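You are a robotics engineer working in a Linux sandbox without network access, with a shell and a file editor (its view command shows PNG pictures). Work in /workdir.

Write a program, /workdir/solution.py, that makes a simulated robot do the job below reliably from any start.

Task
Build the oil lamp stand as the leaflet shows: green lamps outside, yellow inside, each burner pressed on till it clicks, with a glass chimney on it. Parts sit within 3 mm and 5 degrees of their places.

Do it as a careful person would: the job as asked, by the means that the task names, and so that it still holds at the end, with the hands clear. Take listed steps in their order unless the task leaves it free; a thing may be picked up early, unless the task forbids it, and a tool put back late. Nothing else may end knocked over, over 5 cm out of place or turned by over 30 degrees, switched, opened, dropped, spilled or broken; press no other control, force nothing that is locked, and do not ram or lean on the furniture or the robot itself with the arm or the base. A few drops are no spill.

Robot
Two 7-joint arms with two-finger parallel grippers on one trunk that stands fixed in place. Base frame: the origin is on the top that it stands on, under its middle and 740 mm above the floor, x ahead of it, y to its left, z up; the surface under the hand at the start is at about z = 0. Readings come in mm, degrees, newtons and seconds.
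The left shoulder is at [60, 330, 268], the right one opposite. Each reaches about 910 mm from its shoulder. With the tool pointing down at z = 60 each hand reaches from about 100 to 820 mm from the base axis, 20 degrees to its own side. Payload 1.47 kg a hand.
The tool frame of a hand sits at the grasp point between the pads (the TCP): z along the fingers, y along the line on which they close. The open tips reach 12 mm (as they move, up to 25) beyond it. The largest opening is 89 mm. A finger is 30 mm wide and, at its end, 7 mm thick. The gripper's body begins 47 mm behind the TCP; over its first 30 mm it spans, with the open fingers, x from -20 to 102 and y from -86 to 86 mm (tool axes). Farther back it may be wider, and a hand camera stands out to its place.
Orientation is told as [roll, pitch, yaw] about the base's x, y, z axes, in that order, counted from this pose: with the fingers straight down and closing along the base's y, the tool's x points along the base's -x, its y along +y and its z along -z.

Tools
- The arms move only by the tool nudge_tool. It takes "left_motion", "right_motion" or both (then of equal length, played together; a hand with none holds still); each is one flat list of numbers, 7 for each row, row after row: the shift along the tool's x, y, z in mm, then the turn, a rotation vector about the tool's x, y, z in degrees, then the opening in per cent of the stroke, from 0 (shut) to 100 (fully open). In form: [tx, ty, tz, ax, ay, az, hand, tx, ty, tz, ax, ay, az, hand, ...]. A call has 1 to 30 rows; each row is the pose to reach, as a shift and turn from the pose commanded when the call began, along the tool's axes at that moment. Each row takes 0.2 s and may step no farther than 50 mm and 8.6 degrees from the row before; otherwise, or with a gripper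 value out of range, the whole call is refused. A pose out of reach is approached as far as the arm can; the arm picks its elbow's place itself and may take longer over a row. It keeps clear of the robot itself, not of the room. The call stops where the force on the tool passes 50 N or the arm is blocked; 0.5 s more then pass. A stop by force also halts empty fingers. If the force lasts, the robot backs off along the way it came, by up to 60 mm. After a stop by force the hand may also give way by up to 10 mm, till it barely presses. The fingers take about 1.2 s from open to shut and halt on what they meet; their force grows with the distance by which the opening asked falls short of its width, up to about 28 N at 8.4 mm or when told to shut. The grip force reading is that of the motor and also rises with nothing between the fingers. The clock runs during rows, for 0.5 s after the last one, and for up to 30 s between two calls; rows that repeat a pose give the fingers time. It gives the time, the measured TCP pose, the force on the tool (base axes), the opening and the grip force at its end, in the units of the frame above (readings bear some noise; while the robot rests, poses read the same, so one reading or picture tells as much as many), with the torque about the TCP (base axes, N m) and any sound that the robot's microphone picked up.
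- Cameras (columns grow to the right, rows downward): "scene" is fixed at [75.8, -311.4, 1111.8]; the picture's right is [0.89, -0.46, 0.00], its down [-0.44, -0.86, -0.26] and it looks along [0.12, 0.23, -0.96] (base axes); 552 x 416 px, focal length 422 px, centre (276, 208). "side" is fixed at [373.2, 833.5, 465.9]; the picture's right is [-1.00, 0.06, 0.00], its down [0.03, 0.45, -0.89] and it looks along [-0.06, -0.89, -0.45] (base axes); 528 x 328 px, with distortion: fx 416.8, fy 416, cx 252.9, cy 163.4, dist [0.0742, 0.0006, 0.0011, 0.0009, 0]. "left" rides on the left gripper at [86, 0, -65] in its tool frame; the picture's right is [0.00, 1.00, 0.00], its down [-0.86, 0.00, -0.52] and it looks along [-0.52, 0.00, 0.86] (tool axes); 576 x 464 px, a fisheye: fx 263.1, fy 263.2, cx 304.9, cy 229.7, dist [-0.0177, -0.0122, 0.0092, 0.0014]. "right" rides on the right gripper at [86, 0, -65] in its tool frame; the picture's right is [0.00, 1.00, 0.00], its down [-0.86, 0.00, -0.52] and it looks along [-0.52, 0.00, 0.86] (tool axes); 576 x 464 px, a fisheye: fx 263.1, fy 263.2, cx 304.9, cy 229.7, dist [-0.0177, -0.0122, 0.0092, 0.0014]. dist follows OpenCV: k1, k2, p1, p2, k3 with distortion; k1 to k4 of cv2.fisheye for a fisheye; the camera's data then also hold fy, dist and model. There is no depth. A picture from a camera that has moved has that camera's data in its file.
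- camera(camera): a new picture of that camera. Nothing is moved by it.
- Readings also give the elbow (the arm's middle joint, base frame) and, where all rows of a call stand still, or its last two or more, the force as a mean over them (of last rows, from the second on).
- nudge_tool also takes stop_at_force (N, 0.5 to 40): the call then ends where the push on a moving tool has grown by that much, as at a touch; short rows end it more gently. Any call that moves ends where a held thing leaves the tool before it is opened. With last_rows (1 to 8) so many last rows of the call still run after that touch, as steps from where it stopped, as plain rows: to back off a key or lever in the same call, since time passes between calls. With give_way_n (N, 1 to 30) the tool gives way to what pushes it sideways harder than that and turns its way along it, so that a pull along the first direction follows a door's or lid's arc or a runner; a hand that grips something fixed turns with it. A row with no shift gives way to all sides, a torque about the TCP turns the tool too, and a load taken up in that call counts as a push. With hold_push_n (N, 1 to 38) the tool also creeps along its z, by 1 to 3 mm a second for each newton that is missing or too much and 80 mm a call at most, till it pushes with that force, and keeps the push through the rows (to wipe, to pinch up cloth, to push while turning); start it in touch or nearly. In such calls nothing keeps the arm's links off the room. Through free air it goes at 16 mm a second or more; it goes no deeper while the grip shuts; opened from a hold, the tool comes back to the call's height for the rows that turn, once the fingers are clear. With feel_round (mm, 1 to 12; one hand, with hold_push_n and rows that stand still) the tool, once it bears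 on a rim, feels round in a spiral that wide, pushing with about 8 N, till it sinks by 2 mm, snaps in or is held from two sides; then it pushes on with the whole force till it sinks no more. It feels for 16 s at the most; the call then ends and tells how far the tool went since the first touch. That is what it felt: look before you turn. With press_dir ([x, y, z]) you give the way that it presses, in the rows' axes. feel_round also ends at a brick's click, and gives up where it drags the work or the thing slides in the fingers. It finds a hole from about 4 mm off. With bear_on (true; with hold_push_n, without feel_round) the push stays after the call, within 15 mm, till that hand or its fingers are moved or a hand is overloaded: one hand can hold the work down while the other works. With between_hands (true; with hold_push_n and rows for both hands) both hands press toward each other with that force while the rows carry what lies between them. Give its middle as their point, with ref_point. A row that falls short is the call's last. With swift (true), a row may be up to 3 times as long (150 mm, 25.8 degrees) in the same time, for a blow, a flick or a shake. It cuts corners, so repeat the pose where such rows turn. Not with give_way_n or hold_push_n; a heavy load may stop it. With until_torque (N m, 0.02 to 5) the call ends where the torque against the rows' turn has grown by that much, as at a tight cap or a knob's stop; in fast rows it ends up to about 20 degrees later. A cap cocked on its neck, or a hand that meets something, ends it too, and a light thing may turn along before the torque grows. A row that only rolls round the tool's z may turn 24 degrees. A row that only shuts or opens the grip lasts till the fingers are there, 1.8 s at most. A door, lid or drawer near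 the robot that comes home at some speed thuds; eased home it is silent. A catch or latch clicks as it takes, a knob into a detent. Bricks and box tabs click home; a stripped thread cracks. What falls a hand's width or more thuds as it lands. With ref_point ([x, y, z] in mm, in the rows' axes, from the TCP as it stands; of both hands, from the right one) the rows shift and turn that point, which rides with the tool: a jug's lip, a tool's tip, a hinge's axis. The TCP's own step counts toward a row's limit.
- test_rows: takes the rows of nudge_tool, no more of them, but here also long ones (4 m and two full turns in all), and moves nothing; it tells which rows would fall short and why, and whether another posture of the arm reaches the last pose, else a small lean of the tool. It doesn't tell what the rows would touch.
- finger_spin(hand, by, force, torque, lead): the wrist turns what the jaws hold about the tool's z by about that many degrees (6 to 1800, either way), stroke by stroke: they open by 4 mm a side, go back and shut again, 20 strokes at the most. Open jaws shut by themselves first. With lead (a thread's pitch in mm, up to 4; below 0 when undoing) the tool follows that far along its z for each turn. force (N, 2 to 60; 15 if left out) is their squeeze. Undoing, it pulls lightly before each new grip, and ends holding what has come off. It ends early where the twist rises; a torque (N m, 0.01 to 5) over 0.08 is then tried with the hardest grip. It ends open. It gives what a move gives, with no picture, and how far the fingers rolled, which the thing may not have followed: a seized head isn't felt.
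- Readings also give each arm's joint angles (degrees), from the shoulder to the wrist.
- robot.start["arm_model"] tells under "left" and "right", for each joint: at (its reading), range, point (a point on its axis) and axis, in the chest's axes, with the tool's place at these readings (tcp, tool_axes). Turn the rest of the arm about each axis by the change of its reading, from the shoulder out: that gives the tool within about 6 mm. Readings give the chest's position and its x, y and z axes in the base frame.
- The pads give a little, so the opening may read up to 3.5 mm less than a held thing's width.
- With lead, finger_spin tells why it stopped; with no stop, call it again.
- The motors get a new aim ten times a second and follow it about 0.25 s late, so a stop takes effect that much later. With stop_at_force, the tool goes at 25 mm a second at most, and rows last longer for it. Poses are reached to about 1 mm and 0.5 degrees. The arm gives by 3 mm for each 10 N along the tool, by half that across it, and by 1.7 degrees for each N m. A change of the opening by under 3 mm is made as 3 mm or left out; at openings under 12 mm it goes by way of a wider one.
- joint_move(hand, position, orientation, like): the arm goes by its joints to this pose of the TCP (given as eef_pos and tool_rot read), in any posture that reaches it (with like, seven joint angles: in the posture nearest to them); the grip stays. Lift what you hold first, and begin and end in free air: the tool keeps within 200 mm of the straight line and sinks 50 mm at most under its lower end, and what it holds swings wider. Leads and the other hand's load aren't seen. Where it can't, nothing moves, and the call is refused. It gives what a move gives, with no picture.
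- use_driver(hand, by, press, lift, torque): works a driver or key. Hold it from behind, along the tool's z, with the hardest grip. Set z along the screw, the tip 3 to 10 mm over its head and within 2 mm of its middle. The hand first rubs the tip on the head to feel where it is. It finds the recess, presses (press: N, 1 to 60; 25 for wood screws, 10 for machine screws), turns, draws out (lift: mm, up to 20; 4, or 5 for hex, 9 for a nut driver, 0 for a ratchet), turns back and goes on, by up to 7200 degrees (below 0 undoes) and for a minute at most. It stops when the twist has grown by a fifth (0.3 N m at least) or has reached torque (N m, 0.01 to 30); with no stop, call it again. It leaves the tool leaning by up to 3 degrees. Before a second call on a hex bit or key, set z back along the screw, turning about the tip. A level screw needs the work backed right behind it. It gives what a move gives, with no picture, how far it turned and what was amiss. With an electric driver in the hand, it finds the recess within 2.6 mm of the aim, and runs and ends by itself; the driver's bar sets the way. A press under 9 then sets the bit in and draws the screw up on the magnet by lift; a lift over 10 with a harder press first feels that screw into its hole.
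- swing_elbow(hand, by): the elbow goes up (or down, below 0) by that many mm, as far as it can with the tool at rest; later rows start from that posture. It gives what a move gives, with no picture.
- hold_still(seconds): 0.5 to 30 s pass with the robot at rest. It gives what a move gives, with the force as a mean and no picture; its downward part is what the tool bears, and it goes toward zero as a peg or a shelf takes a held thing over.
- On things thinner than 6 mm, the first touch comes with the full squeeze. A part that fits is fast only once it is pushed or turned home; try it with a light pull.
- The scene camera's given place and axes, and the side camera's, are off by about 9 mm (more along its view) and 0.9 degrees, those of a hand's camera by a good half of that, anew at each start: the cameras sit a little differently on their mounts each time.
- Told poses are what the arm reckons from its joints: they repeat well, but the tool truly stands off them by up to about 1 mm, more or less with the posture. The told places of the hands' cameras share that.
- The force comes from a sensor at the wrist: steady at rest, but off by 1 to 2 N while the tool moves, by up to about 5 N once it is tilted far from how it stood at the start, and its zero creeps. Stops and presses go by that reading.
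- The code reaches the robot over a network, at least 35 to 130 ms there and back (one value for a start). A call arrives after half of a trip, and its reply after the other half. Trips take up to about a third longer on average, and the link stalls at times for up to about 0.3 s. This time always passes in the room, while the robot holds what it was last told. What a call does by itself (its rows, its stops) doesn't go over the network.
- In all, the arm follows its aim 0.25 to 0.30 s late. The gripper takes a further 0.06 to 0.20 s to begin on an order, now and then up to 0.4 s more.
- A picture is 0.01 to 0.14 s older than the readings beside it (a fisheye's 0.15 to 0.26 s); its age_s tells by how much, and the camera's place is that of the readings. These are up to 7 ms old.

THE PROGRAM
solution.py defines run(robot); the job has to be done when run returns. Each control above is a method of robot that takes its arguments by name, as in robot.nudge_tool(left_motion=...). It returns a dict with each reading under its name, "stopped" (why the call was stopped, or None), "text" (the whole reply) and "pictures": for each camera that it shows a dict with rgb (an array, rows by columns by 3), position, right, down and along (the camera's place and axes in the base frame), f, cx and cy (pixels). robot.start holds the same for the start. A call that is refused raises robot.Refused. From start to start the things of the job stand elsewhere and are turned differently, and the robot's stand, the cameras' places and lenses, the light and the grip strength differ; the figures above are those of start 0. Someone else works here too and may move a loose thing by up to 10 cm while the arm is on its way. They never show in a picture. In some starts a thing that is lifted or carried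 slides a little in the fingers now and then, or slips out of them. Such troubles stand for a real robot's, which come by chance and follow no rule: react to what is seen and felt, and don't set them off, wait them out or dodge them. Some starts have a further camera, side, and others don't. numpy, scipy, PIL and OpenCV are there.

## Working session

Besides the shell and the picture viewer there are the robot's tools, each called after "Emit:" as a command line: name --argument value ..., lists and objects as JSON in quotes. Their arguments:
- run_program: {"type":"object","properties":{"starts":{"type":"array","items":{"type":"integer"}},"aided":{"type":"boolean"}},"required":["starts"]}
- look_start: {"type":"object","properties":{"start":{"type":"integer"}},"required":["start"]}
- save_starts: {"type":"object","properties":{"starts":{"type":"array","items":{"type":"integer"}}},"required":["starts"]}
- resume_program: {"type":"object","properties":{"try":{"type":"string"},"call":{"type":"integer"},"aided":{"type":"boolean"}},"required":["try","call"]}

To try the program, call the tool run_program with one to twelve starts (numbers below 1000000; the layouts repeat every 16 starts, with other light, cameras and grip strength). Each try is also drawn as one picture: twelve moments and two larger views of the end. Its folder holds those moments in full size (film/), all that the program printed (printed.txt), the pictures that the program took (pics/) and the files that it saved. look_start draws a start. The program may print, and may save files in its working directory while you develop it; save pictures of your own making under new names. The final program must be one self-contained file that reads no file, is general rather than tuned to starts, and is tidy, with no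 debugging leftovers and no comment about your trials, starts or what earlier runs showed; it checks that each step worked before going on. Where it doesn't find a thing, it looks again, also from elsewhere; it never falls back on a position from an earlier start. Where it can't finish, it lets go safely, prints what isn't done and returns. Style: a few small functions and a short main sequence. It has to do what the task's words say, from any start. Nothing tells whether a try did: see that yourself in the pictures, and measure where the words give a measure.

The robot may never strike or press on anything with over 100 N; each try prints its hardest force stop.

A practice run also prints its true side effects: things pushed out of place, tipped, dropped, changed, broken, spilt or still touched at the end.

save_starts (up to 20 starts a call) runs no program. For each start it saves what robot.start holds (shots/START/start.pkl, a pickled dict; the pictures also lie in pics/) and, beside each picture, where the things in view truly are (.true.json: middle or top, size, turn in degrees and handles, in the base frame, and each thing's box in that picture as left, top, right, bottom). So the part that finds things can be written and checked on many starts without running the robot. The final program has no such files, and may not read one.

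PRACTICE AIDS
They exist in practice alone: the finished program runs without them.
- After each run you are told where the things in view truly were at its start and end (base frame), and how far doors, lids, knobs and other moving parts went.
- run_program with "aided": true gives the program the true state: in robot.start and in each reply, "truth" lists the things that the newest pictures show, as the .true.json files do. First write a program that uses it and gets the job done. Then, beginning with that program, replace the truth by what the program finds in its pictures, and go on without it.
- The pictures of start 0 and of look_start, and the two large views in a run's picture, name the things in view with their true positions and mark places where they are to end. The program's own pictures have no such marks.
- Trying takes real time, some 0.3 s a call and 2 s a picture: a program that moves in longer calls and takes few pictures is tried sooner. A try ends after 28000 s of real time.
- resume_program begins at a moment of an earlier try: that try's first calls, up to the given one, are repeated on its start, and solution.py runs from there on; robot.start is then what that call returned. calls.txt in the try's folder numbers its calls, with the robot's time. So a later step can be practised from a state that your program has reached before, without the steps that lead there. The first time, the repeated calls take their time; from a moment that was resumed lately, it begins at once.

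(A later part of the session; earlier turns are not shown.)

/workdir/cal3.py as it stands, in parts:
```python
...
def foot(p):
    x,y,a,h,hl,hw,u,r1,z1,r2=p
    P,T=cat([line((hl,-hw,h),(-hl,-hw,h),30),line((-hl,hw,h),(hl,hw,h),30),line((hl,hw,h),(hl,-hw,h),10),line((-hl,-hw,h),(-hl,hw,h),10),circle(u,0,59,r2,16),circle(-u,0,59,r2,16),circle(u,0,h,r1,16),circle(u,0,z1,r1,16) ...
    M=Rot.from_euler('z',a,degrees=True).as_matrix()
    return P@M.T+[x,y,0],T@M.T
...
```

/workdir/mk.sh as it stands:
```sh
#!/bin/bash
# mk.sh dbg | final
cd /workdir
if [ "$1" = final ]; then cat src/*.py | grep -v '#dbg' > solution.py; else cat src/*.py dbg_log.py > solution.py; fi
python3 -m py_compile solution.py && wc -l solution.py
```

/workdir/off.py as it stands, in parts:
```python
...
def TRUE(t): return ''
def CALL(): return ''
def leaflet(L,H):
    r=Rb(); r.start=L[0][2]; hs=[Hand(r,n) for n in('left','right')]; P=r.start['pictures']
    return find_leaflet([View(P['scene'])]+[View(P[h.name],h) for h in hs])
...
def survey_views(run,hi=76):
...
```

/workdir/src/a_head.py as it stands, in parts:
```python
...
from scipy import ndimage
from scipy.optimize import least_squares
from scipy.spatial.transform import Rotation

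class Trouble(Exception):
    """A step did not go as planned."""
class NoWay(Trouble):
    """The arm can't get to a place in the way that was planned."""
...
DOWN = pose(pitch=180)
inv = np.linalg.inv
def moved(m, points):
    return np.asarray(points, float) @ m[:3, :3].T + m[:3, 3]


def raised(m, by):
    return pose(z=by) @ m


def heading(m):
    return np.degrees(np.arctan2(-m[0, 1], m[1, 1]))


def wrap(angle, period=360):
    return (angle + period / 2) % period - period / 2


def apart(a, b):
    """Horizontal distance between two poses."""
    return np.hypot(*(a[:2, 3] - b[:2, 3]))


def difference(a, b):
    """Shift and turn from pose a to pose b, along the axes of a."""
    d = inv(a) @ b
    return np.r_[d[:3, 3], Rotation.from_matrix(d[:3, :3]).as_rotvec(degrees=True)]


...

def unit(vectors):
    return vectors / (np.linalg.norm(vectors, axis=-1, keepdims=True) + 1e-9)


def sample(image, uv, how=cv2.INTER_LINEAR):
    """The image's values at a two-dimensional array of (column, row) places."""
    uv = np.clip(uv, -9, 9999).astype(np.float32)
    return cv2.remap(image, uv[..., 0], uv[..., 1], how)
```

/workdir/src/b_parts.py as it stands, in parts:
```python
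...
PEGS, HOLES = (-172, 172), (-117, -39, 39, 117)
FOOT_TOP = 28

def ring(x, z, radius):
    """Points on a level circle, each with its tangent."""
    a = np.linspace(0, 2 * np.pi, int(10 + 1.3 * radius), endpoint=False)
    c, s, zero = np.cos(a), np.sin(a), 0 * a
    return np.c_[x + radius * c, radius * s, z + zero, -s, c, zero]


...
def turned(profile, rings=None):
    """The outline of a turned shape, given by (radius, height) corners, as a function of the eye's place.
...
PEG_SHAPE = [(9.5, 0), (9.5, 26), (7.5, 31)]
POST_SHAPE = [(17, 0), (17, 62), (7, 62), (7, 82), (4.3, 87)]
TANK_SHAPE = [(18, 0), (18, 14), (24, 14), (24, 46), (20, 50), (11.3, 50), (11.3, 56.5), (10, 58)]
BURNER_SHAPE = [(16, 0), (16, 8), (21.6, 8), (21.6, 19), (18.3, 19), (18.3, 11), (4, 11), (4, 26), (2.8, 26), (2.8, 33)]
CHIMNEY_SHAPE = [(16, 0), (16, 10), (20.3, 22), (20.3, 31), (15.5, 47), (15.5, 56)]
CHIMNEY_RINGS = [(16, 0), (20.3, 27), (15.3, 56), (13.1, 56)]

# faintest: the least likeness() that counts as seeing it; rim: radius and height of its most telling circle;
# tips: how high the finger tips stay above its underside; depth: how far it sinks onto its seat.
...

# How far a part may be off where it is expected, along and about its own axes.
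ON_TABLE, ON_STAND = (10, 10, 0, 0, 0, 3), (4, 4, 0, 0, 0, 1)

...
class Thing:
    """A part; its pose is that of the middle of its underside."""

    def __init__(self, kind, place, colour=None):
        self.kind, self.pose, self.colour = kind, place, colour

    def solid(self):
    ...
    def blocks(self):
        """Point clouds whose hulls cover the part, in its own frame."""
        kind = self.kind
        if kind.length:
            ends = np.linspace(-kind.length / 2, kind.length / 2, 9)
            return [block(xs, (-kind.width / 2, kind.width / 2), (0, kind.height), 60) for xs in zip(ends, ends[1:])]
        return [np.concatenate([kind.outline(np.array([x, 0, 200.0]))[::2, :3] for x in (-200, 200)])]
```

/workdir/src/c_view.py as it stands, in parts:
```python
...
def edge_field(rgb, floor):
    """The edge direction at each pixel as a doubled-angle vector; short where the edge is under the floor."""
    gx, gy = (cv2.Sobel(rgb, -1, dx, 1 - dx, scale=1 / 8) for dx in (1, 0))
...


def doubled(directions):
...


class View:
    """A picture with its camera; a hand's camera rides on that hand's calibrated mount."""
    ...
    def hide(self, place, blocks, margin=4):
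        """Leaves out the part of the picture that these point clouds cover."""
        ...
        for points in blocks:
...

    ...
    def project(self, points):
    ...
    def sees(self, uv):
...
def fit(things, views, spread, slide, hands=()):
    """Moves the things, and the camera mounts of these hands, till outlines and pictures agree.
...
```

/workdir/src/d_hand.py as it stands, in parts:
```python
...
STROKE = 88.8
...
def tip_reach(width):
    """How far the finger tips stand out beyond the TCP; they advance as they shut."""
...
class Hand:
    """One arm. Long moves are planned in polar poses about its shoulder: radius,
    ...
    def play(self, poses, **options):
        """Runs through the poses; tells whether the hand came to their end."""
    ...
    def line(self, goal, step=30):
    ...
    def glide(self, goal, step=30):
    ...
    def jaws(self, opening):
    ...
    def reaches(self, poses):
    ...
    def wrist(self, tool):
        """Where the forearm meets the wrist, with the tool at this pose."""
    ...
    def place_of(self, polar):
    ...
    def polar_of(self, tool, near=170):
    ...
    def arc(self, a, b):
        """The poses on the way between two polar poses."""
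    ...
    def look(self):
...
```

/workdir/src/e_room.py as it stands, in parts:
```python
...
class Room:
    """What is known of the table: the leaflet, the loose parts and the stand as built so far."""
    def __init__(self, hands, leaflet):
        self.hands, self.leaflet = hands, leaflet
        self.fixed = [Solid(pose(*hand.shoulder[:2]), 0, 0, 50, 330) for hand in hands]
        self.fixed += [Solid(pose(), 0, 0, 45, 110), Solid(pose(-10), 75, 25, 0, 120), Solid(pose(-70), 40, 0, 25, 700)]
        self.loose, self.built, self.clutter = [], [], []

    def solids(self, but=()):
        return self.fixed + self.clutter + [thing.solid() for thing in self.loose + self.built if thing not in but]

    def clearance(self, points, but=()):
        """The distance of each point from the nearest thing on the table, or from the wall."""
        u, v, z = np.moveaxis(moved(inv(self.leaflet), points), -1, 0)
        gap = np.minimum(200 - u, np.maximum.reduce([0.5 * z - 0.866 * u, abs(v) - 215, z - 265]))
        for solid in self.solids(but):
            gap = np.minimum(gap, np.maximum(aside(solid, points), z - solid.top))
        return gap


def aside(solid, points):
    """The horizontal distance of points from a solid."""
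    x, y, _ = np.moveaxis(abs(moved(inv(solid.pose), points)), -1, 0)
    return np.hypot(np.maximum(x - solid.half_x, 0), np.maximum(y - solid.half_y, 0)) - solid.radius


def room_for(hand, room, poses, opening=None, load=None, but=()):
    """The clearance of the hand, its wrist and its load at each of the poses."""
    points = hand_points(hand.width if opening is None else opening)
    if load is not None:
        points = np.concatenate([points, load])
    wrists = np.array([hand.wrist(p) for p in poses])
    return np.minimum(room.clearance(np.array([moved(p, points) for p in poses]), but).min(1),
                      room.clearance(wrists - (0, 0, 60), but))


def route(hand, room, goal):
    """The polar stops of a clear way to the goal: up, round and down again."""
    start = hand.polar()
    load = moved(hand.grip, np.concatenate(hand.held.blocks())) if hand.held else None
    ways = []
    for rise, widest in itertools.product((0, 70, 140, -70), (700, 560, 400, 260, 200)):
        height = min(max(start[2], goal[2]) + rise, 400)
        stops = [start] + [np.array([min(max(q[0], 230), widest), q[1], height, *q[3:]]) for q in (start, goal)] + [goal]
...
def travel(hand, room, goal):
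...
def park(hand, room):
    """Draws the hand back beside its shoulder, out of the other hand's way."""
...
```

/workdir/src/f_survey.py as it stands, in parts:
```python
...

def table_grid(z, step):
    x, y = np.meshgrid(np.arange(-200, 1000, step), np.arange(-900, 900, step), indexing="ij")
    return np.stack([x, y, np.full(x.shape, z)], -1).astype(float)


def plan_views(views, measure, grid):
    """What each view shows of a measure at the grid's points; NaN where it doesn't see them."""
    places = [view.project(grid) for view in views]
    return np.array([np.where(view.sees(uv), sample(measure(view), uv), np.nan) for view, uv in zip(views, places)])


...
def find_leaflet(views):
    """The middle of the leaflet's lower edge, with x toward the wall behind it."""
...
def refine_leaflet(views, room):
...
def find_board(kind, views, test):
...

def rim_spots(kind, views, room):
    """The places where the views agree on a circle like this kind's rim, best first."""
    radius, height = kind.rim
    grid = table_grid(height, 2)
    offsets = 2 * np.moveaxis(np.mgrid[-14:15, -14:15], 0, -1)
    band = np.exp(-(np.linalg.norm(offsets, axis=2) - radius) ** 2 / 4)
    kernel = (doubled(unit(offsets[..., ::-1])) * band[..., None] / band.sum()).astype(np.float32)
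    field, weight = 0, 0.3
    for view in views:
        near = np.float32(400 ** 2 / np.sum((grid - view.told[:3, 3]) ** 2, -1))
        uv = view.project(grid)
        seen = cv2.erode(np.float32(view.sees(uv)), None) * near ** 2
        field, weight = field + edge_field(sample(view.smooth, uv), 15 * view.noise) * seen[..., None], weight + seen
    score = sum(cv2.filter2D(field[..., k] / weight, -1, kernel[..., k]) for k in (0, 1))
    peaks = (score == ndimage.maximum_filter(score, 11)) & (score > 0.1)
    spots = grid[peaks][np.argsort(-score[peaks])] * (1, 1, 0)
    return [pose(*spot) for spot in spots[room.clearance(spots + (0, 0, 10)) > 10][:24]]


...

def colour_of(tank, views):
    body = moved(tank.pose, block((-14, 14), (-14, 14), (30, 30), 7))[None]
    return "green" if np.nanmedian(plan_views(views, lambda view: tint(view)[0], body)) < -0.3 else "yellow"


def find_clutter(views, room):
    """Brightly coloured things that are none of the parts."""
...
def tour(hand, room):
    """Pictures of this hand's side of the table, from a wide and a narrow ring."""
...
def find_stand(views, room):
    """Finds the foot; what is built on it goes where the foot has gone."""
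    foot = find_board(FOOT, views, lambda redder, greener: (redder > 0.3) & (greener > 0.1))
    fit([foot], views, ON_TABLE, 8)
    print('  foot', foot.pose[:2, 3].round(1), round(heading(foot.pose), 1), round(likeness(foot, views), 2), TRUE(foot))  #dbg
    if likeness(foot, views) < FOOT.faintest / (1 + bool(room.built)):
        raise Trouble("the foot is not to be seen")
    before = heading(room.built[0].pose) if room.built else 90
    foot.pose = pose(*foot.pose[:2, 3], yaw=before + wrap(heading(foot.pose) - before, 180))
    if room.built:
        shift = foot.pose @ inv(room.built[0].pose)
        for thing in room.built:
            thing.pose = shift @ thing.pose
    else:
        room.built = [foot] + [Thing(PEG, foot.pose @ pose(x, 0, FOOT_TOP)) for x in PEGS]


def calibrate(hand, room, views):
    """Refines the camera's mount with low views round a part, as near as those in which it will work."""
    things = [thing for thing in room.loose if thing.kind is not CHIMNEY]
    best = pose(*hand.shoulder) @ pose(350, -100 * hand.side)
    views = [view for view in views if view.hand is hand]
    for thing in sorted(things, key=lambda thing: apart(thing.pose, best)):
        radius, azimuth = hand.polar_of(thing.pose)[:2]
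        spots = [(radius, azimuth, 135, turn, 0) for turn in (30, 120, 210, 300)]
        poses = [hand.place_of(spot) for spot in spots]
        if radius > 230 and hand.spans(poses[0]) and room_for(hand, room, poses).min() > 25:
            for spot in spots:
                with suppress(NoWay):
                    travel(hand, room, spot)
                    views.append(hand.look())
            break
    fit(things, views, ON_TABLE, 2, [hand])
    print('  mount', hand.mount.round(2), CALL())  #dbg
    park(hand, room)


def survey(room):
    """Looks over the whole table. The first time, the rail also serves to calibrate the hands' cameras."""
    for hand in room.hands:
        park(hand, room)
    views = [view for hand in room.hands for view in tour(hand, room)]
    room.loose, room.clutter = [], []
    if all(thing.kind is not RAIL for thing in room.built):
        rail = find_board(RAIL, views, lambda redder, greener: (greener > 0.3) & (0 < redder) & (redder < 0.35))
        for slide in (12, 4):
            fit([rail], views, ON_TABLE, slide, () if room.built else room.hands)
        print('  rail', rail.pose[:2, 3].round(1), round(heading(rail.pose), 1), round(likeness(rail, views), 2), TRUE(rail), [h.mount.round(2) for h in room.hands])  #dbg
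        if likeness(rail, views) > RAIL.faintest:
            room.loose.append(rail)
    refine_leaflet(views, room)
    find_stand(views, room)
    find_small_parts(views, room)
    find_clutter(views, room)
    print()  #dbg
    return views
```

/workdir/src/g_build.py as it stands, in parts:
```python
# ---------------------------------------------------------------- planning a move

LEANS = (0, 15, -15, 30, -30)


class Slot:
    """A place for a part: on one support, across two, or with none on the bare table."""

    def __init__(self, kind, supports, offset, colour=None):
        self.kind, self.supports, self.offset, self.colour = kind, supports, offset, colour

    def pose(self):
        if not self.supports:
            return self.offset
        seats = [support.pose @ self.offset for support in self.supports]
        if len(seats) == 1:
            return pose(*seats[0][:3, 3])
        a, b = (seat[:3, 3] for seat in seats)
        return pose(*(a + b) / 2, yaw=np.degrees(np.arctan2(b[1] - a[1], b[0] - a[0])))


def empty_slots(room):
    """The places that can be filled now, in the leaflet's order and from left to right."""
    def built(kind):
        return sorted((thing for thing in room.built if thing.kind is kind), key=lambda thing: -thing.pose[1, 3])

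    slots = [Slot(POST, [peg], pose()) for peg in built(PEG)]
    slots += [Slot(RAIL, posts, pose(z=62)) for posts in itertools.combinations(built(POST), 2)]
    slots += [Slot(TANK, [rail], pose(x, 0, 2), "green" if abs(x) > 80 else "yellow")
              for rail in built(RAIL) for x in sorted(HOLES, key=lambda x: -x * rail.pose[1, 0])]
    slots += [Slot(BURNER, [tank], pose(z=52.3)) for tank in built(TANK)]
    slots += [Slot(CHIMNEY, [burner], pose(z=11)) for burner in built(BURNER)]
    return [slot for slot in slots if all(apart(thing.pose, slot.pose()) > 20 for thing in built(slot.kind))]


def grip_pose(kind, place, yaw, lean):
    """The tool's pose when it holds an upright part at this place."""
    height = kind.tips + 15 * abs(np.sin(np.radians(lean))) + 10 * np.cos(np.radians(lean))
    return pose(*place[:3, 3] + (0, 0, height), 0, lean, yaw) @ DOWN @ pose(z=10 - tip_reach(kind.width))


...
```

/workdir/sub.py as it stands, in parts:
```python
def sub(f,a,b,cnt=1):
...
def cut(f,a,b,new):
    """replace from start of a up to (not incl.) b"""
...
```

View /workdir/v/a.png

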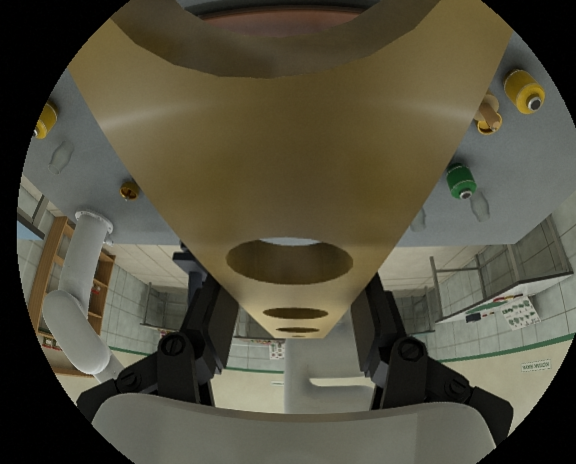

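```bash
cd /workdir && cp -r src old/src_048 && python3 - <<'E'
from sub import *
cut('b_parts.py','# faintest:','# How far a part','''LAMP_SHAPE = TANK_SHAPE[:5] + [(16, 50)] + [(radius, z + 51.4) for radius, z in BURNER_SHAPE[1:]]

# faintest: the least likeness() that counts as seeing it; rim: radius and height of its most telling circle;
# tips: how high the finger tips stay above its underside; depth: how far it sinks onto its seat;
# tilt, upright: for a part that has fallen over, by how much, and its kind when it stands.
Kind = namedtuple("Kind", "name outline length width height faintest rim tips depth tilt upright",
                  defaults=[None, 0, 0, 0, None])
LEAFLET = Kind("leaflet", leaflet_outline, 420, 0, 257, 0.4)
FOOT = Kind("foot", foot_outline, 410, 100, FOOT_TOP, 0.3)
PEG = Kind("peg", turned(PEG_SHAPE), 0, 19, 31, 0.35)
RAIL = Kind("rail", rail_outline, 390, 56, 16, 0.45, None, 2.5, 25)
POST = Kind("post", turned(POST_SHAPE, POST_SHAPE + [(17.4, 40)]), 0, 34, 87, 0.4, (17, 62), 28, 31)
TANK = Kind("tank", turned(TANK_SHAPE), 0, 48, 58, 0.45, (23, 47), 21, 14)
BURNER = Kind("burner", turned(BURNER_SHAPE), 0, 43, 33, 0.4, (20, 19), 5, 7)
LAMP = Kind("lamp", turned(LAMP_SHAPE), 0, 48, 84.4, 0.42, (20, 70.4), 21, 14)  # a tank with its burner on
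CHIMNEY = Kind("chimney", turned(CHIMNEY_SHAPE, CHIMNEY_RINGS), 0, 40.5, 56, 0.26, (14, 56), 12.5, 8)


def fallen(kind, tilt):
    """The kind tipped over toward -x, with its origin on the table under the place where it is gripped."""
    frame = pose(pitch=-tilt) @ pose(z=-kind.tips - 10)
    heights = moved(frame, Thing(kind, frame).blocks()[0])[:, 2]
    frame = raised(frame, -heights.min())

    def outline(eye):
        edges = kind.outline(moved(inv(frame), eye))
        return np.c_[moved(frame, edges[:, :3]), edges[:, 3:] @ frame[:3, :3].T]
    return kind._replace(outline=outline, length=kind.height + 10, height=np.ptp(heights), rim=(0, -heights.min()),
                         tips=max(-heights.min() - 16, 2), tilt=tilt, upright=kind)


''')
sub('b_parts.py','(13.1, 56)]\n\nLAMP_SHAPE','(13.1, 56)]\nLAMP_SHAPE')
sub('b_parts.py','''    def __init__(self, kind, place, colour=None):
        self.kind, self.pose, self.colour = kind, place, colour
''','''    def __init__(self, kind, place, colour=None, supports=()):
        self.kind, self.pose, self.colour, self.supports = kind, place, colour, supports
''')
sub('b_parts.py','''[::2, :3] for x in (-200, 200)])]
''','''[::2, :3] for x in (-200, 200)])]


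class Slot:
    """A place for a part: on one support, across two, or with none on the bare table."""

    def __init__(self, kind, supports, offset, colour=None):
        self.kind, self.supports, self.offset, self.colour = kind, supports, offset, colour

    def pose(self):
        if not self.supports:
            return self.offset
        seats = [support.pose @ self.offset for support in self.supports]
        if len(seats) == 1:
            return pose(*seats[0][:3, 3])
        a, b = (seat[:3, 3] for seat in seats)
        return pose(*(a + b) / 2, yaw=np.degrees(np.arctan2(b[1] - a[1], b[0] - a[0])))
''')
sub('e_room.py','''        self.loose, self.built, self.clutter = [], [], []
''','''        self.loose, self.built, self.clutter = [], [], []
        self.stock = {"post": 2, "rail": 1, "tank": 4, "burner": 4, "lamp": 0, "chimney": 4}
        self.unclicked = False

    def lying(self, kind):
        """The loose parts of a kind, from left to right."""
        return sorted((thing for thing in self.loose if thing.kind.name == kind.name), key=lambda thing: -thing.pose[1, 3])

    def placed(self, kind):
        """The parts of a kind on the stand, from left to right."""
        return sorted((thing for thing in self.built if thing.kind is kind), key=lambda thing: -thing.pose[1, 3])

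    def missing(self, kind):
        return self.stock[kind.name] > len(self.lying(kind) + self.placed(kind))

    def empty_slots(self, kind):
        """The places on the stand that can take a part of this kind now, from left to right."""
        if kind is POST:
            slots = [Slot(kind, (peg,), pose()) for peg in self.placed(PEG)]
        elif kind is RAIL:
            slots = [Slot(kind, posts, pose(z=62)) for posts in itertools.combinations(self.placed(POST), 2)]
        elif kind is CHIMNEY:
            slots = [Slot(kind, (lamp,), pose(z=62.2)) for lamp in self.placed(LAMP)]
        else:
            slots = [Slot(kind, (rail,), pose(x, 0, 2), "green" if abs(x) > 80 else "yellow")
                     for rail in self.placed(RAIL) for x in sorted(HOLES, key=lambda x: -x * rail.pose[1, 0])]
        return [slot for slot in slots
                if all(thing.supports != slot.supports or apart(thing.pose, slot.pose()) > 20 for thing in self.built)]

    def free_slots(self, kind):
        """Roomy places on the bare table, first those that both hands reach."""
        grid = table_grid(0, 10)
        gap = self.clearance(grid)
        rating = np.minimum(gap, 100) - 0.1 * np.linalg.norm(grid - (250, 0, 0), axis=2)
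        peaks = (rating == ndimage.maximum_filter(rating, 9)) & (gap > 50) & (grid[..., 0] > 160)
        return [Slot(kind, (), pose(*spot)) for spot in grid[peaks][np.argsort(-rating[peaks])][:5]]
''')
cut('f_survey.py','def table_grid','def plan_views','')
sub('a_head.py','def unit(','''def table_grid(z, step):
    x, y = np.meshgrid(np.arange(-200, 1000, step), np.arange(-900, 900, step), indexing="ij")
    return np.stack([x, y, np.full(x.shape, z)], -1).astype(float)


def unit(''')
sub('a_head.py','from scipy.optimize import least_squares\n','')
cut('f_survey.py','def rim_spots','def colour_of','''def plan_edges(views, grid):
    """The edges at the grid's height on which the views agree; near views count most."""
    field, weight = 0, 0.3
    for view in views:
        near = np.float32(400 ** 2 / np.sum((grid - view.told[:3, 3]) ** 2, -1))
        uv = view.project(grid)
        seen = cv2.erode(np.float32(view.sees(uv)), None) * near ** 2
        field, weight = field + edge_field(sample(view.smooth, uv), 15 * view.noise) * seen[..., None], weight + seen
    return field / weight[..., None]


def guesses(kind, views, room):
    """Parts at the places on the free table where the views show this kind's rim or, if it lies, its outline."""
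    radius, height = kind.rim
    edges = kind.outline(np.array([0.1, 0, 900])) if kind.tilt else ring(0, height, radius, 200)
    grid, yaws = table_grid(height, 2), range(0, 360, 10 if kind.tilt else 360)
    field, scores = plan_edges(views, grid), []
    for turn in (pose(yaw=yaw) for yaw in yaws):
        kernel = np.zeros((65, 65, 2), np.float32)
        cells = np.round(moved(turn, edges[:, :3])[:, :2].T / 2).astype(int) + 32
        np.add.at(kernel, tuple(cells), doubled(moved(turn, edges[:, 3:])[:, :2]) / len(edges))
        kernel = cv2.GaussianBlur(kernel, None, 0.6)
        scores.append(sum(cv2.filter2D(field[..., k], -1, kernel[..., k]) * (1, -1)[k] for k in (0, 1)))
    scores = np.array(scores) * (room.clearance(grid * (1, 1, 0)) > 10)
    peaks = np.argwhere((scores == ndimage.maximum_filter(scores, (7, 11, 11), mode="wrap")) & (scores > 0.05))
    peaks = sorted(peaks, key=lambda peak: -scores[tuple(peak)])[:8 if kind.tilt else 24]
    return [Thing(kind, pose(*grid[i, j, :2], yaw=yaws[k])) for k, i, j in peaks]


def find_small_parts(views, room, kinds):
    """Adds the parts of these kinds that are missing, the most convincing first."""
    things = [thing for kind in kinds if room.missing(kind) for thing in guesses(kind, views, room)]
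    for thing in things:
        if thing.kind.tilt:
            fit([thing], views, FALLEN, 3)
    for score, thing in sorted(((likeness(thing, views, 1), thing) for thing in things), key=lambda rated: -rated[0]):
        if score > thing.kind.faintest and room.missing(thing.kind) and room.clearance(thing.pose[:3, 3] + (0, 0, 5)) > 12:
            fit([thing], views, ON_TABLE, 1)
            if thing.kind.name in ("tank", "lamp"):
                thing.colour = colour_of(thing, views)
            room.loose.append(thing)
            print(thing.kind.name[:2] + (thing.colour or ' ')[0] + str(thing.kind.tilt or ''), *thing.pose[:2, 3].round().astype(int), '%.2f' % score, end=', ')  #dbg


''')
sub('b_parts.py','''def ring(x, z, radius):
    """Points on a level circle, each with its tangent."""
    a = np.linspace(0, 2 * np.pi, int(10 + 1.3 * radius), endpoint=False)''','''def ring(x, z, radius, count=None):
    """Points on a level circle, each with its tangent."""
    a = np.linspace(0, 2 * np.pi, count or int(10 + 1.3 * radius), endpoint=False)''')
sub('b_parts.py','ON_TABLE, ON_STAND = (10, 10, 0, 0, 0, 3), (4, 4, 0, 0, 0, 1)','ON_TABLE, ON_STAND, FALLEN = (10, 10, 0, 0, 0, 3), (4, 4, 0, 0, 0, 1), (10, 10, 0, 0, 0, 10)')
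cut('f_survey.py','''    if room.built:
        shift''','def calibrate','''    if not room.built:
        room.built = [foot] + [Thing(PEG, foot.pose @ pose(x, 0, FOOT_TOP)) for x in PEGS]
    elif np.linalg.norm(difference(room.built[0].pose, foot.pose) * (1, 1, 0, 0, 0, 3)) > 6:
        shift = foot.pose @ inv(room.built[0].pose)
        for thing in room.built:
            thing.pose = shift @ thing.pose


def check_stand(views, room):
    """Strikes off the parts that are no longer seen on the stand, from the top down, and adds those that are."""
    for thing in room.built[:2:-1]:
        if not any(thing in other.supports for other in room.built):
            print('+%s %.2f' % (thing.kind.name[:2], likeness(thing, views, 2)), end=' ')  #dbg
            if likeness(thing, views, 2) < 0.9 * thing.kind.faintest:
                room.built.remove(thing)
    for kind in (POST, RAIL, LAMP, TANK, CHIMNEY):
        for slot in room.empty_slots(kind):
            thing = Thing(kind, slot.pose(), slot.colour, slot.supports)
            print('-%s %.2f' % (thing.kind.name[:2], likeness(thing, views, 2)), end=' ')  #dbg
            if room.missing(kind) and likeness(thing, views, 2) > 1.3 * kind.faintest:
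                room.built.append(thing)
    print()  #dbg


''')
cut('f_survey.py','def survey',None,'''def find_rail(views, room):
    """The first time, the rail also serves to calibrate the hands' cameras."""
    rail = find_board(RAIL, views, lambda redder, greener: (greener > 0.3) & (0 < redder) & (redder < 0.35))
    for slide in (12, 4):
        fit([rail], views, ON_TABLE, slide, () if room.built else room.hands)
    print('  rail', rail.pose[:2, 3].round(1), round(heading(rail.pose), 1), round(likeness(rail, views), 2), TRUE(rail), [h.mount.round(2) for h in room.hands])  #dbg
    if likeness(rail, views) > RAIL.faintest:
        room.loose.append(rail)


def survey(room):
    """Looks over the whole table and finds everything anew."""
    for hand in room.hands:
        park(hand, room)
    views = [view for hand in room.hands for view in tour(hand, room)]
    room.loose, room.clutter = [], []
    if room.missing(RAIL):
        find_rail(views, room)
    refine_leaflet(views, room)
    find_stand(views, room)
    check_stand(views, room)
    kinds = POST, TANK, BURNER, LAMP, CHIMNEY
    find_small_parts(views, room, kinds)
    find_small_parts(views, room, [fallen(kind, tilt) for kind in kinds for tilt in TILTS[kind.name]])
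    find_clutter(views, room)
    print(CALL())  #dbg
    return views
''')
sub('b_parts.py','# How far a part','''# The tilts at which the parts come to rest when they fall over.
TILTS = {"post": (78, 90), "tank": (90,), "burner": (58, 90, 144), "lamp": (90,), "chimney": (75, 90, 107)}

# How far a part''')
open('src/g_build.py','w').write('''# ---------------------------------------------------------------- planning a move

LEANS, STEEPEST = (0, 15, -15, 30, -28), 63


def grip_pose(kind, place, yaw, lean):
    """The tool's pose when it holds a part at this place."""
    height = kind.tips + 15 * abs(np.sin(np.radians(lean))) + 10 * np.cos(np.radians(lean))
    return pose(*place[:3, 3] + (0, 0, height), 0, lean, yaw) @ DOWN @ pose(z=10 - tip_reach(kind.width))


def way_down(hand, kind, tool):
    """From the pose that looks at a place straight down to it."""
    return [raised(tool, height) for height in (110, 70, 30, 0)]


def way_to_seat(hand, kind, tool):
    """From the pose that looks past the held part at its seat down to the seat."""
    polar = hand.polar_of(tool)
    if kind is RAIL:
        lookout = polar + (0, 0, 150, 90 if polar[3] < 170 else -90, 0)
        return [hand.place_of(lookout), *hand.arc(lookout, polar + (0, 0, 150, 0, 0))[2::3], raised(tool, 60), tool]
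    above = raised(tool, kind.height + 25)
    return [pose(*-40 * unit(tool[:2, 0])) @ above, above, raised(tool, 30), tool]


def rated_ways(hand, room, kind, place, lean, way, margin, but):
    """The (cost, poses) of each way to hold a part at this place, the roomiest and easiest first."""
    found = []
    for yaw in heading(place) + np.arange(0, 360, 360 if kind.tilt else 180 if kind.length else 15):
        poses = way(hand, kind, grip_pose(kind, place, yaw, lean))
        radius, _, _, turn, _ = hand.polar_of(poses[-1])
        if 5 < turn < 335 and all(map(hand.spans, poses)):
            gap = room_for(hand, room, poses, kind.width + 2 * margin, but=but).min()
            if gap > 3:
                cramp = 320 - radius - np.hypot(*(hand.wrist(poses[-1]) - hand.shoulder)[:2])
                strain = abs(turn - 110) / 200 + radius / 500 + max(radius - 620, 0) / 12 + max(cramp, 0) / 10
                found.append((60 / min(gap, 30) + strain, poses))
    return sorted(found, key=lambda rated: rated[0])


def takes(hand, room, thing, lean):
    return rated_ways(hand, room, thing.kind, thing.pose, lean, way_down, 10, [thing, *thing.supports])


def puts(hand, room, thing, slot, lean):
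    """A part that was taken lying is turned upright, as far as the hand can lean."""
    way, lean = way_to_seat if slot.supports else way_down, min(lean + thing.kind.tilt, STEEPEST)
    return rated_ways(hand, room, slot.kind, slot.pose(), lean, way, 5, [thing, *slot.supports])


def plans(room, thing, slot):
    """The (hand, lean) with which the thing can be both taken and put in the slot, the easiest first."""
    if thing.kind.tilt:
        groups = [[lean] for lean in sorted(LEANS)]
    else:
        groups = [LEANS[:3], LEANS[3:4] if thing.kind is RAIL else LEANS[3:]]
    for leans in groups:
        found = []
        for lean, hand in itertools.product(leans, room.hands):
            take = takes(hand, room, thing, lean)
            put = take and puts(hand, room, thing, slot, lean)
            if put:
                found.append((abs(lean) / 3 + take[0][0] + put[0][0], (hand, lean)))
        print('  plans', ' '.join('%s%d:%.0f' % (h.name[0], l, c) for c, (h, l) in sorted(found, key=lambda r: r[0])[:3]))  #dbg
        yield from (plan for _, plan in sorted(found, key=lambda rated: rated[0]))


# ---------------------------------------------------------------- taking and putting

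def locate(thing, view, spread, slide):
    """Where a near view shows the thing; it must be about where it is expected."""
    seen = Thing(thing.kind, thing.pose)
    fit([seen], [view], spread, slide)
    print('    see', thing.kind.name, difference(thing.pose, seen.pose).round(1), round(likeness(seen, [view]), 2), TRUE(seen), CALL())  #dbg
    if likeness(seen, [view]) < 0.8 * thing.kind.faintest:
        raise Trouble(f"the {thing.kind.name} is not where it was")
    return seen.pose


def arrive(hand, room, ways):
    """Travels to the start of the first way that the arm can go through; gives the tool's heading at its end."""
    for other in room.hands:
        if other is not hand and ways:
            park(other, room)
    for _, poses in ways[:6]:
        with suppress(NoWay):
            travel(hand, room, hand.polar_of(poses[0]))
            if hand.reaches(poses):
                return heading(poses[-1])
    raise NoWay(f"the {hand.name} hand can't get there")


def take(hand, room, thing, lean):
    kind = thing.kind
    hand.opening = kind.width + 20
    yaw = arrive(hand, room, takes(hand, room, thing, lean))
    hand.jaws(kind.width + 20)
    thing.pose = locate(thing, hand.look(), ON_TABLE, 12)
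    if kind.length:
        yaw += wrap(heading(thing.pose) - yaw, 180)
    tool = grip_pose(kind, thing.pose, yaw, lean)
    hand.glide(raised(tool, 70))
    if not hand.play(hand.line(tool, 10) + [tool], stop_at_force=8):
        raise Trouble(f"something is in the way of the {kind.name}")
    hand.jaws(0)
    print('    grip', hand.width, hand.force, CALL())  #dbg
    if abs(hand.width - kind.width) > 4:
        raise Trouble(f"the {kind.name} is not in the {hand.name} hand")
    (room.built if thing.supports else room.loose).remove(thing)
    hand.held, hand.grip, hand.clicked = thing, inv(hand.pose) @ pose(*thing.pose[:3, 3], yaw=heading(hand.pose)), False
    hand.grip[1, 3] = 0
    if thing.supports:
        hand.glide(raised(hand.pose, kind.depth + 4), 2)
    hand.glide(raised(tool, 110), 20)


def note_slide(hand, view):
    """Corrects the grip where a picture shows that the held part has slid down in the fingers."""
    kind, place = hand.held.kind, view.tool @ hand.grip
    score, slide = max((likeness(Thing(kind, raised(place, -by)), [view], 1), by) for by in np.arange(-2, 20, 0.5))
    print('    slid', slide, round(score, 2), TRUE(Thing(kind, raised(place, -slide))), CALL())  #dbg
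    if score > kind.faintest and slide > 2:
        hand.grip = inv(view.tool) @ raised(place, 1 - slide)


def aim_at(hand, room, slot, yaw):
    """Looks past the held part at what is to bear it; gives the part's pose on its seat."""
    view = hand.look()
    note_slide(hand, view)
    view.hide(view.tool @ hand.grip, hand.held.blocks(), 6)
    for other in room.built:
        if other.supports == slot.supports:
            view.hide(other.pose, other.blocks())
    for support in slot.supports:
        support.pose = locate(support, view, ON_STAND, 8)
    place = slot.pose()
    if slot.kind.length:
        yaw += wrap(heading(place) - yaw, 180)
    return pose(*place[:3, 3], yaw=yaw)


def press(hand, limit, done):
    """Pushes down in small steps till done() or up to a force, and eases off again.
    The springy arm would tip what it presses on, so each step also steers against side force and drift."""
    start, rest, steer = hand.pose, hand.force, np.zeros(3)
    slant = 0.4 * unit((hand.shoulder - start[:3, 3]) * (1, 1, 0))
    for _ in range(40):
        force, drift = hand.force - rest, (hand.pose - start)[:3, 3]
        if done() or force[2] > limit:
            break
        if force[2] > 1:
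            steer += (0.2 * force - 0.4 * drift) * (1, 1, 0)
        spring = max(hand.pose[2, 3] - hand.aim[2, 3], 0)
        spring += min(1 + 0.3 * spring, 2.5)
        if not hand.play([pose(*steer + spring * slant + (0, 0, drift[2] - spring)) @ start] * 2):
            break
    print('    press', drift.round(1), force.round(1), hand.width, hand.clicked, CALL())  #dbg
    hand.play(hand.line(hand.pose, 3))


def lower(hand, place):
    """Lowers the held part onto its seat; tells whether it got there."""
    def seated():
        return (hand.pose @ hand.grip)[2, 3] < place[2, 3] + 2.3

    tool = place @ inv(hand.grip)
    hand.glide(raised(tool, hand.held.kind.depth + 5), 15)
    hand.play(hand.line(tool, 1.5), stop_at_force=3)
    print('    touch', difference(tool, hand.pose).round(1), hand.force, CALL())  #dbg
    if not seated():
        note_slide(hand, hand.look())
    if not seated():
        press(hand, 6, seated)
    return seated()


def let_go(hand, rise):
    hand.jaws(hand.width + 10)
    hand.held = None
    hand.glide(raised(hand.aim, rise), 20)


def join(hand, room, tank):
    """Presses the held burner on till it clicks, unless it slides in the fingers; gives the lamp."""
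    lamp, low = Thing(LAMP, tank.pose, tank.colour), hand.pose[2, 3] - 6
    room.loose[room.loose.index(tank)] = lamp
    for name, change in (("tank", -1), ("burner", -1), ("lamp", 1)):
        room.stock[name] += change
    press(hand, 38, lambda: hand.clicked or hand.pose[2, 3] < low)
    room.unclicked = not hand.clicked
    return lamp


def put(hand, room, slot, lean):
    """Sets the held part on its seat and looks whether it sits there."""
    kind = slot.kind
    place = aim_at(hand, room, slot, arrive(hand, room, puts(hand, room, hand.held, slot, lean)))
    tool = place @ inv(hand.grip)
    hand.glide(raised(tool, hand.aim[2, 3] - tool[2, 3]))
    if not any(lower(hand, place @ pose(*shift)) for shift in ((0, 0), (1.8, 0), (-1.8, 0), (0, 1.8), (0, -1.8))):
        raise Trouble(f"the {kind.name} doesn't go onto its seat")
    if kind is BURNER:
        thing = join(hand, room, *slot.supports)
    else:
        thing = Thing(kind, place, slot.colour, slot.supports)
        room.built.append(thing)
    let_go(hand, kind.height + 45)
    locate(thing, hand.look(), (2, 2, 2, 2, 2, 0.5), 5)


def set_down(hand, room, slot, lean):
    """Lowers the held part onto the bare table till it touches."""
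    arrive(hand, room, puts(hand, room, hand.held, slot, lean))
    hand.glide(raised(hand.aim, -80), 15)
    hand.play(hand.line(raised(hand.aim, -42), 1.5), stop_at_force=3)
    x, y, _ = moved(hand.pose, (0, 0, tip_reach(hand.width) - 10))
    print('    down', hand.pose[:3, 3].round(1), hand.force, CALL())  #dbg
    room.loose.append(Thing(slot.kind, pose(x, y, yaw=heading(hand.pose)), hand.held.colour))
    let_go(hand, 100)


def carry(room, things, slots):
    """Brings the first of the things that can be handled to one of the slots; tells whether there was one."""
    for thing, slot in itertools.product(things, slots):
        print(thing.kind.name, thing.pose[:2, 3].round(), '->', slot.pose()[:3, 3].round(), CALL(), end='')  #dbg
        for hand, lean in plans(room, thing, slot):
            with suppress(NoWay):
                take(hand, room, thing, lean)
            if hand.held:
                (put if slot.supports else set_down)(hand, room, slot, lean)
                return True
    return False


def fill(room, slot):
    """Brings a fitting part to the slot; one that lies or stands badly is first stood on a free spot."""
    def parts(most_tilt):
        return [thing for thing in room.lying(slot.kind) if thing.colour == slot.colour and thing.kind.tilt <= most_tilt]

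    if not (carry(room, parts(0), [slot])
            or carry(room, parts(180), room.free_slots(slot.kind)) and carry(room, parts(0), [slot])):
        raise Trouble(f"no {slot.kind.name} can be brought to its place")


def click(room, lamp):
    """Presses on the burner's rim with both finger tips till it clicks."""
    ways = {hand: takes(hand, room, lamp, 0) for hand in room.hands}
    hand = min(ways, key=lambda hand: ways[hand][0][0] if ways[hand] else np.inf)
    yaw = arrive(hand, room, ways[hand])
    lamp.pose = locate(lamp, hand.look(), ON_TABLE, 12)
    rim = pose(*lamp.pose[:2, 3], LAMP.rim[1], yaw=yaw) @ DOWN @ pose(z=-tip_reach(33))
    hand.glide(raised(rim, 20))
    hand.jaws(33)
    hand.glide(raised(rim, 2), 6)
    hand.clicked = False
    press(hand, 38, lambda: hand.clicked)
    room.unclicked = not hand.clicked
    hand.opening = BURNER.width + 10
    hand.glide(raised(hand.aim, 60), 5)
    if room.unclicked:
        raise Trouble("a burner doesn't click")


def free_hand(hand, room):
    """Gets the hand out of whatever it was doing; a part that it still holds goes back on the table."""
    hand.jaws(0 if hand.held else min(hand.width + 10, STROKE))
    if hand.width < 4:
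        hand.held = None
    hand.play(hand.line(raised(hand.aim, np.clip(260 - hand.aim[2, 3], 0, 100)), 15))
    if hand.held:
        kind = hand.held.kind.upright or hand.held.kind
        for slot in [Slot(kind, (), hand.held.pose)] if kind is RAIL else room.free_slots(kind):
            with suppress(NoWay):
                return set_down(hand, room, slot, hand.polar()[4] - hand.held.kind.tilt)
        raise Trouble(f"the {hand.name} hand finds no place for the {kind.name}")


# ---------------------------------------------------------------- the job

def fill_all(room, kind):
    for slot in room.empty_slots(kind):
        fill(room, slot)


def fit_burner(room):
    """One move toward the next lamp. The stand is too loose to press on: the click shakes tanks out of the rail.
    So a tank is lifted out, takes its burner backed by the table, and goes back."""
    lamps, tanks = room.lying(LAMP), room.lying(TANK)
    if lamps and room.unclicked:
        click(room, lamps[0])
    elif slots := [slot for slot in room.empty_slots(LAMP) for lamp in lamps if slot.colour == lamp.colour]:
        fill(room, slots[0])
    elif tanks and not tanks[0].kind.tilt:
        fill(room, Slot(BURNER, (tanks[0],), pose(z=52.4)))
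    elif not carry(room, tanks or room.placed(TANK), room.free_slots(TANK)):
        raise Trouble("no tank is at hand for a burner")


def build(room):
    """Does what is still to be done, in the leaflet's order."""
    fill_all(room, POST)
    fill_all(room, RAIL)
    if not room.stock["lamp"]:
        fill_all(room, TANK)
    while len(room.placed(LAMP)) < 4:
        fit_burner(room)
    fill_all(room, CHIMNEY)


def not_done(room):
    wanted = (POST, 2), (RAIL, 1), (LAMP, 4), (CHIMNEY, 4)
    return [f"{count - len(room.placed(kind))} of {count} {kind.name}s" for kind, count in wanted
            if len(room.placed(kind)) < count]


def run(robot):
    hands = [Hand(robot, name) for name in ("left", "right")]
    pictures = robot.start["pictures"]
    room = Room(hands, find_leaflet([View(pictures["scene"])] + [View(pictures[hand.name], hand) for hand in hands]))
    for attempt in range(8):
        try:
            for hand in hands * bool(attempt):
                free_hand(hand, room)
            views = survey(room)
            if not not_done(room):
                return print("The stand is built.")
            for hand in hands * (not attempt):
                calibrate(hand, room, views)
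            build(room)
        except Trouble as trouble:
            print(f"Looking again: {trouble}.")
    for hand in hands:
        with suppress(Trouble):
            free_hand(hand, room)
            park(hand, room)
    print("Not in place:", ", ".join(not_done(room)) or "nothing, but the last look is lacking")
''')
E
cat > t22.py <<'E'
from off import *
def resurvey(run,lo=0,hi=76,room=None):
    L,H,V=survey_views(run,hi); V=[v for v in V if v.tool[2,3]>250 and v.i>lo]
    room=Room(H,leaflet(L,H)); t=time.time(); room.built=[1]
    find_rail(V,room); room.built=[]; refine_leaflet(V,room); find_stand(V,room); check_stand(V,room)
    find_small_parts(V,room,(POST,TANK,BURNER,LAMP,CHIMNEY)); print(len(room.loose),round(time.time()-t))
    return L,H,V,room
if __name__=='__main__':
  for run in sys.argv[1:]:
    L,H,V,room=resurvey(run); print([s.pose()[:2,3] for s in room.free_slots(TANK)])
E
python3 t22.py 048_start54 048_start52 048_start49 | cut -c1-400
```

```text
  rail [204.8   2.4] 89.1 0.96  [array([-1.87,  0.78,  2.81, -0.28,  0.48, -0.27]), array([-0.11, -2.42, -6.77,  0.39, -0.69, -0.09])]
  leaflet [-12.   5.   0.   0.  -0.   1.] 0.75  foot [326.8 -16.7] 90.1 0.73 
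-po 0.07 -po 0.05 
tay 457 -125 0.82, tay 79 68 0.78, tag 121 -75 0.74, bu  470 -279 0.65, bu  468 16 0.64, po  440 -458 0.61, bu  270 356 0.60, po  476 152 0.59, bu  294 -487 0.58, tag -10 214 0.49, ch  349 335 0.43, ch  341 -329 0.43, ch  566 322 0.40, ch  190 -250 0.37, 15 14
[array([ 220., -370.]), array([450., 280.]), array([460., 380.]), array([180., 440.]), array([190., 280.])]
  rail [317.9 238.8] 49.1 0.96  [array([ 4.  , -5.18,  0.74, -0.11, -0.27, -0.02]), array([-2.85, -2.05, -0.14, -0.1 ,  0.43, -0.39])]
  leaflet [-12.  14.   0.   0.  -0.  -3.] 0.87  foot [425.3  73.9] 69.1 0.75 
-po 0.11 -po 0.11 
tay 707 203 0.73, tag 622 436 0.71, bu  429 517 0.68, tag 29 -104 0.66, bu  225 -204 0.66, bu  196 -288 0.63, bu  176 274 0.62, tay -43 -155 0.62, po  312 -233 0.61, ch  102 107 0.54, ch  478 426 0.53, po  771 498 0.53, ch  133 29 0.53, ch  591 314 0.51, 15 15
[array([210., -70.]), array([ 300., -350.]), array([260., 370.]), array([710., 330.]), array([810., 130.])]
  rail [189.1  12.1] 80.7 0.95  [array([ 1.86, -1.39,  1.79,  0.01, -0.09, -0.07]), array([ 1.93, -1.96, -4.37, -0.03,  0.5 ,  0.18])]
  leaflet [-6. -2.  0. -0.  0.  2.] 0.74  foot [386.  -16.3] 95.7 0.73 
-po 0.09 -po 0.15 
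tay 325 -377 0.74, tay 200 272 0.73, tag 396 318 0.68, tag 256 -300 0.66, bu  519 -157 0.65, bu  524 22 0.65, bu  441 -332 0.61, bu  260 367 0.60, po  516 -48 0.60, po  139 -432 0.55, ch  361 413 0.48, ch  497 135 0.43, ch  557 -298 0.40, ch  164 -250 0.34, 15 16
[array([ 270., -190.]), array([520., 330.]), array([170., 450.]), array([ 250., -480.]), array([ 420., -460.])]
```

```bash
cd /workdir && ./mk.sh dbg && python3 -m pyflakes solution.py 2>/dev/null | head
```

```text
1237 solution.py
```

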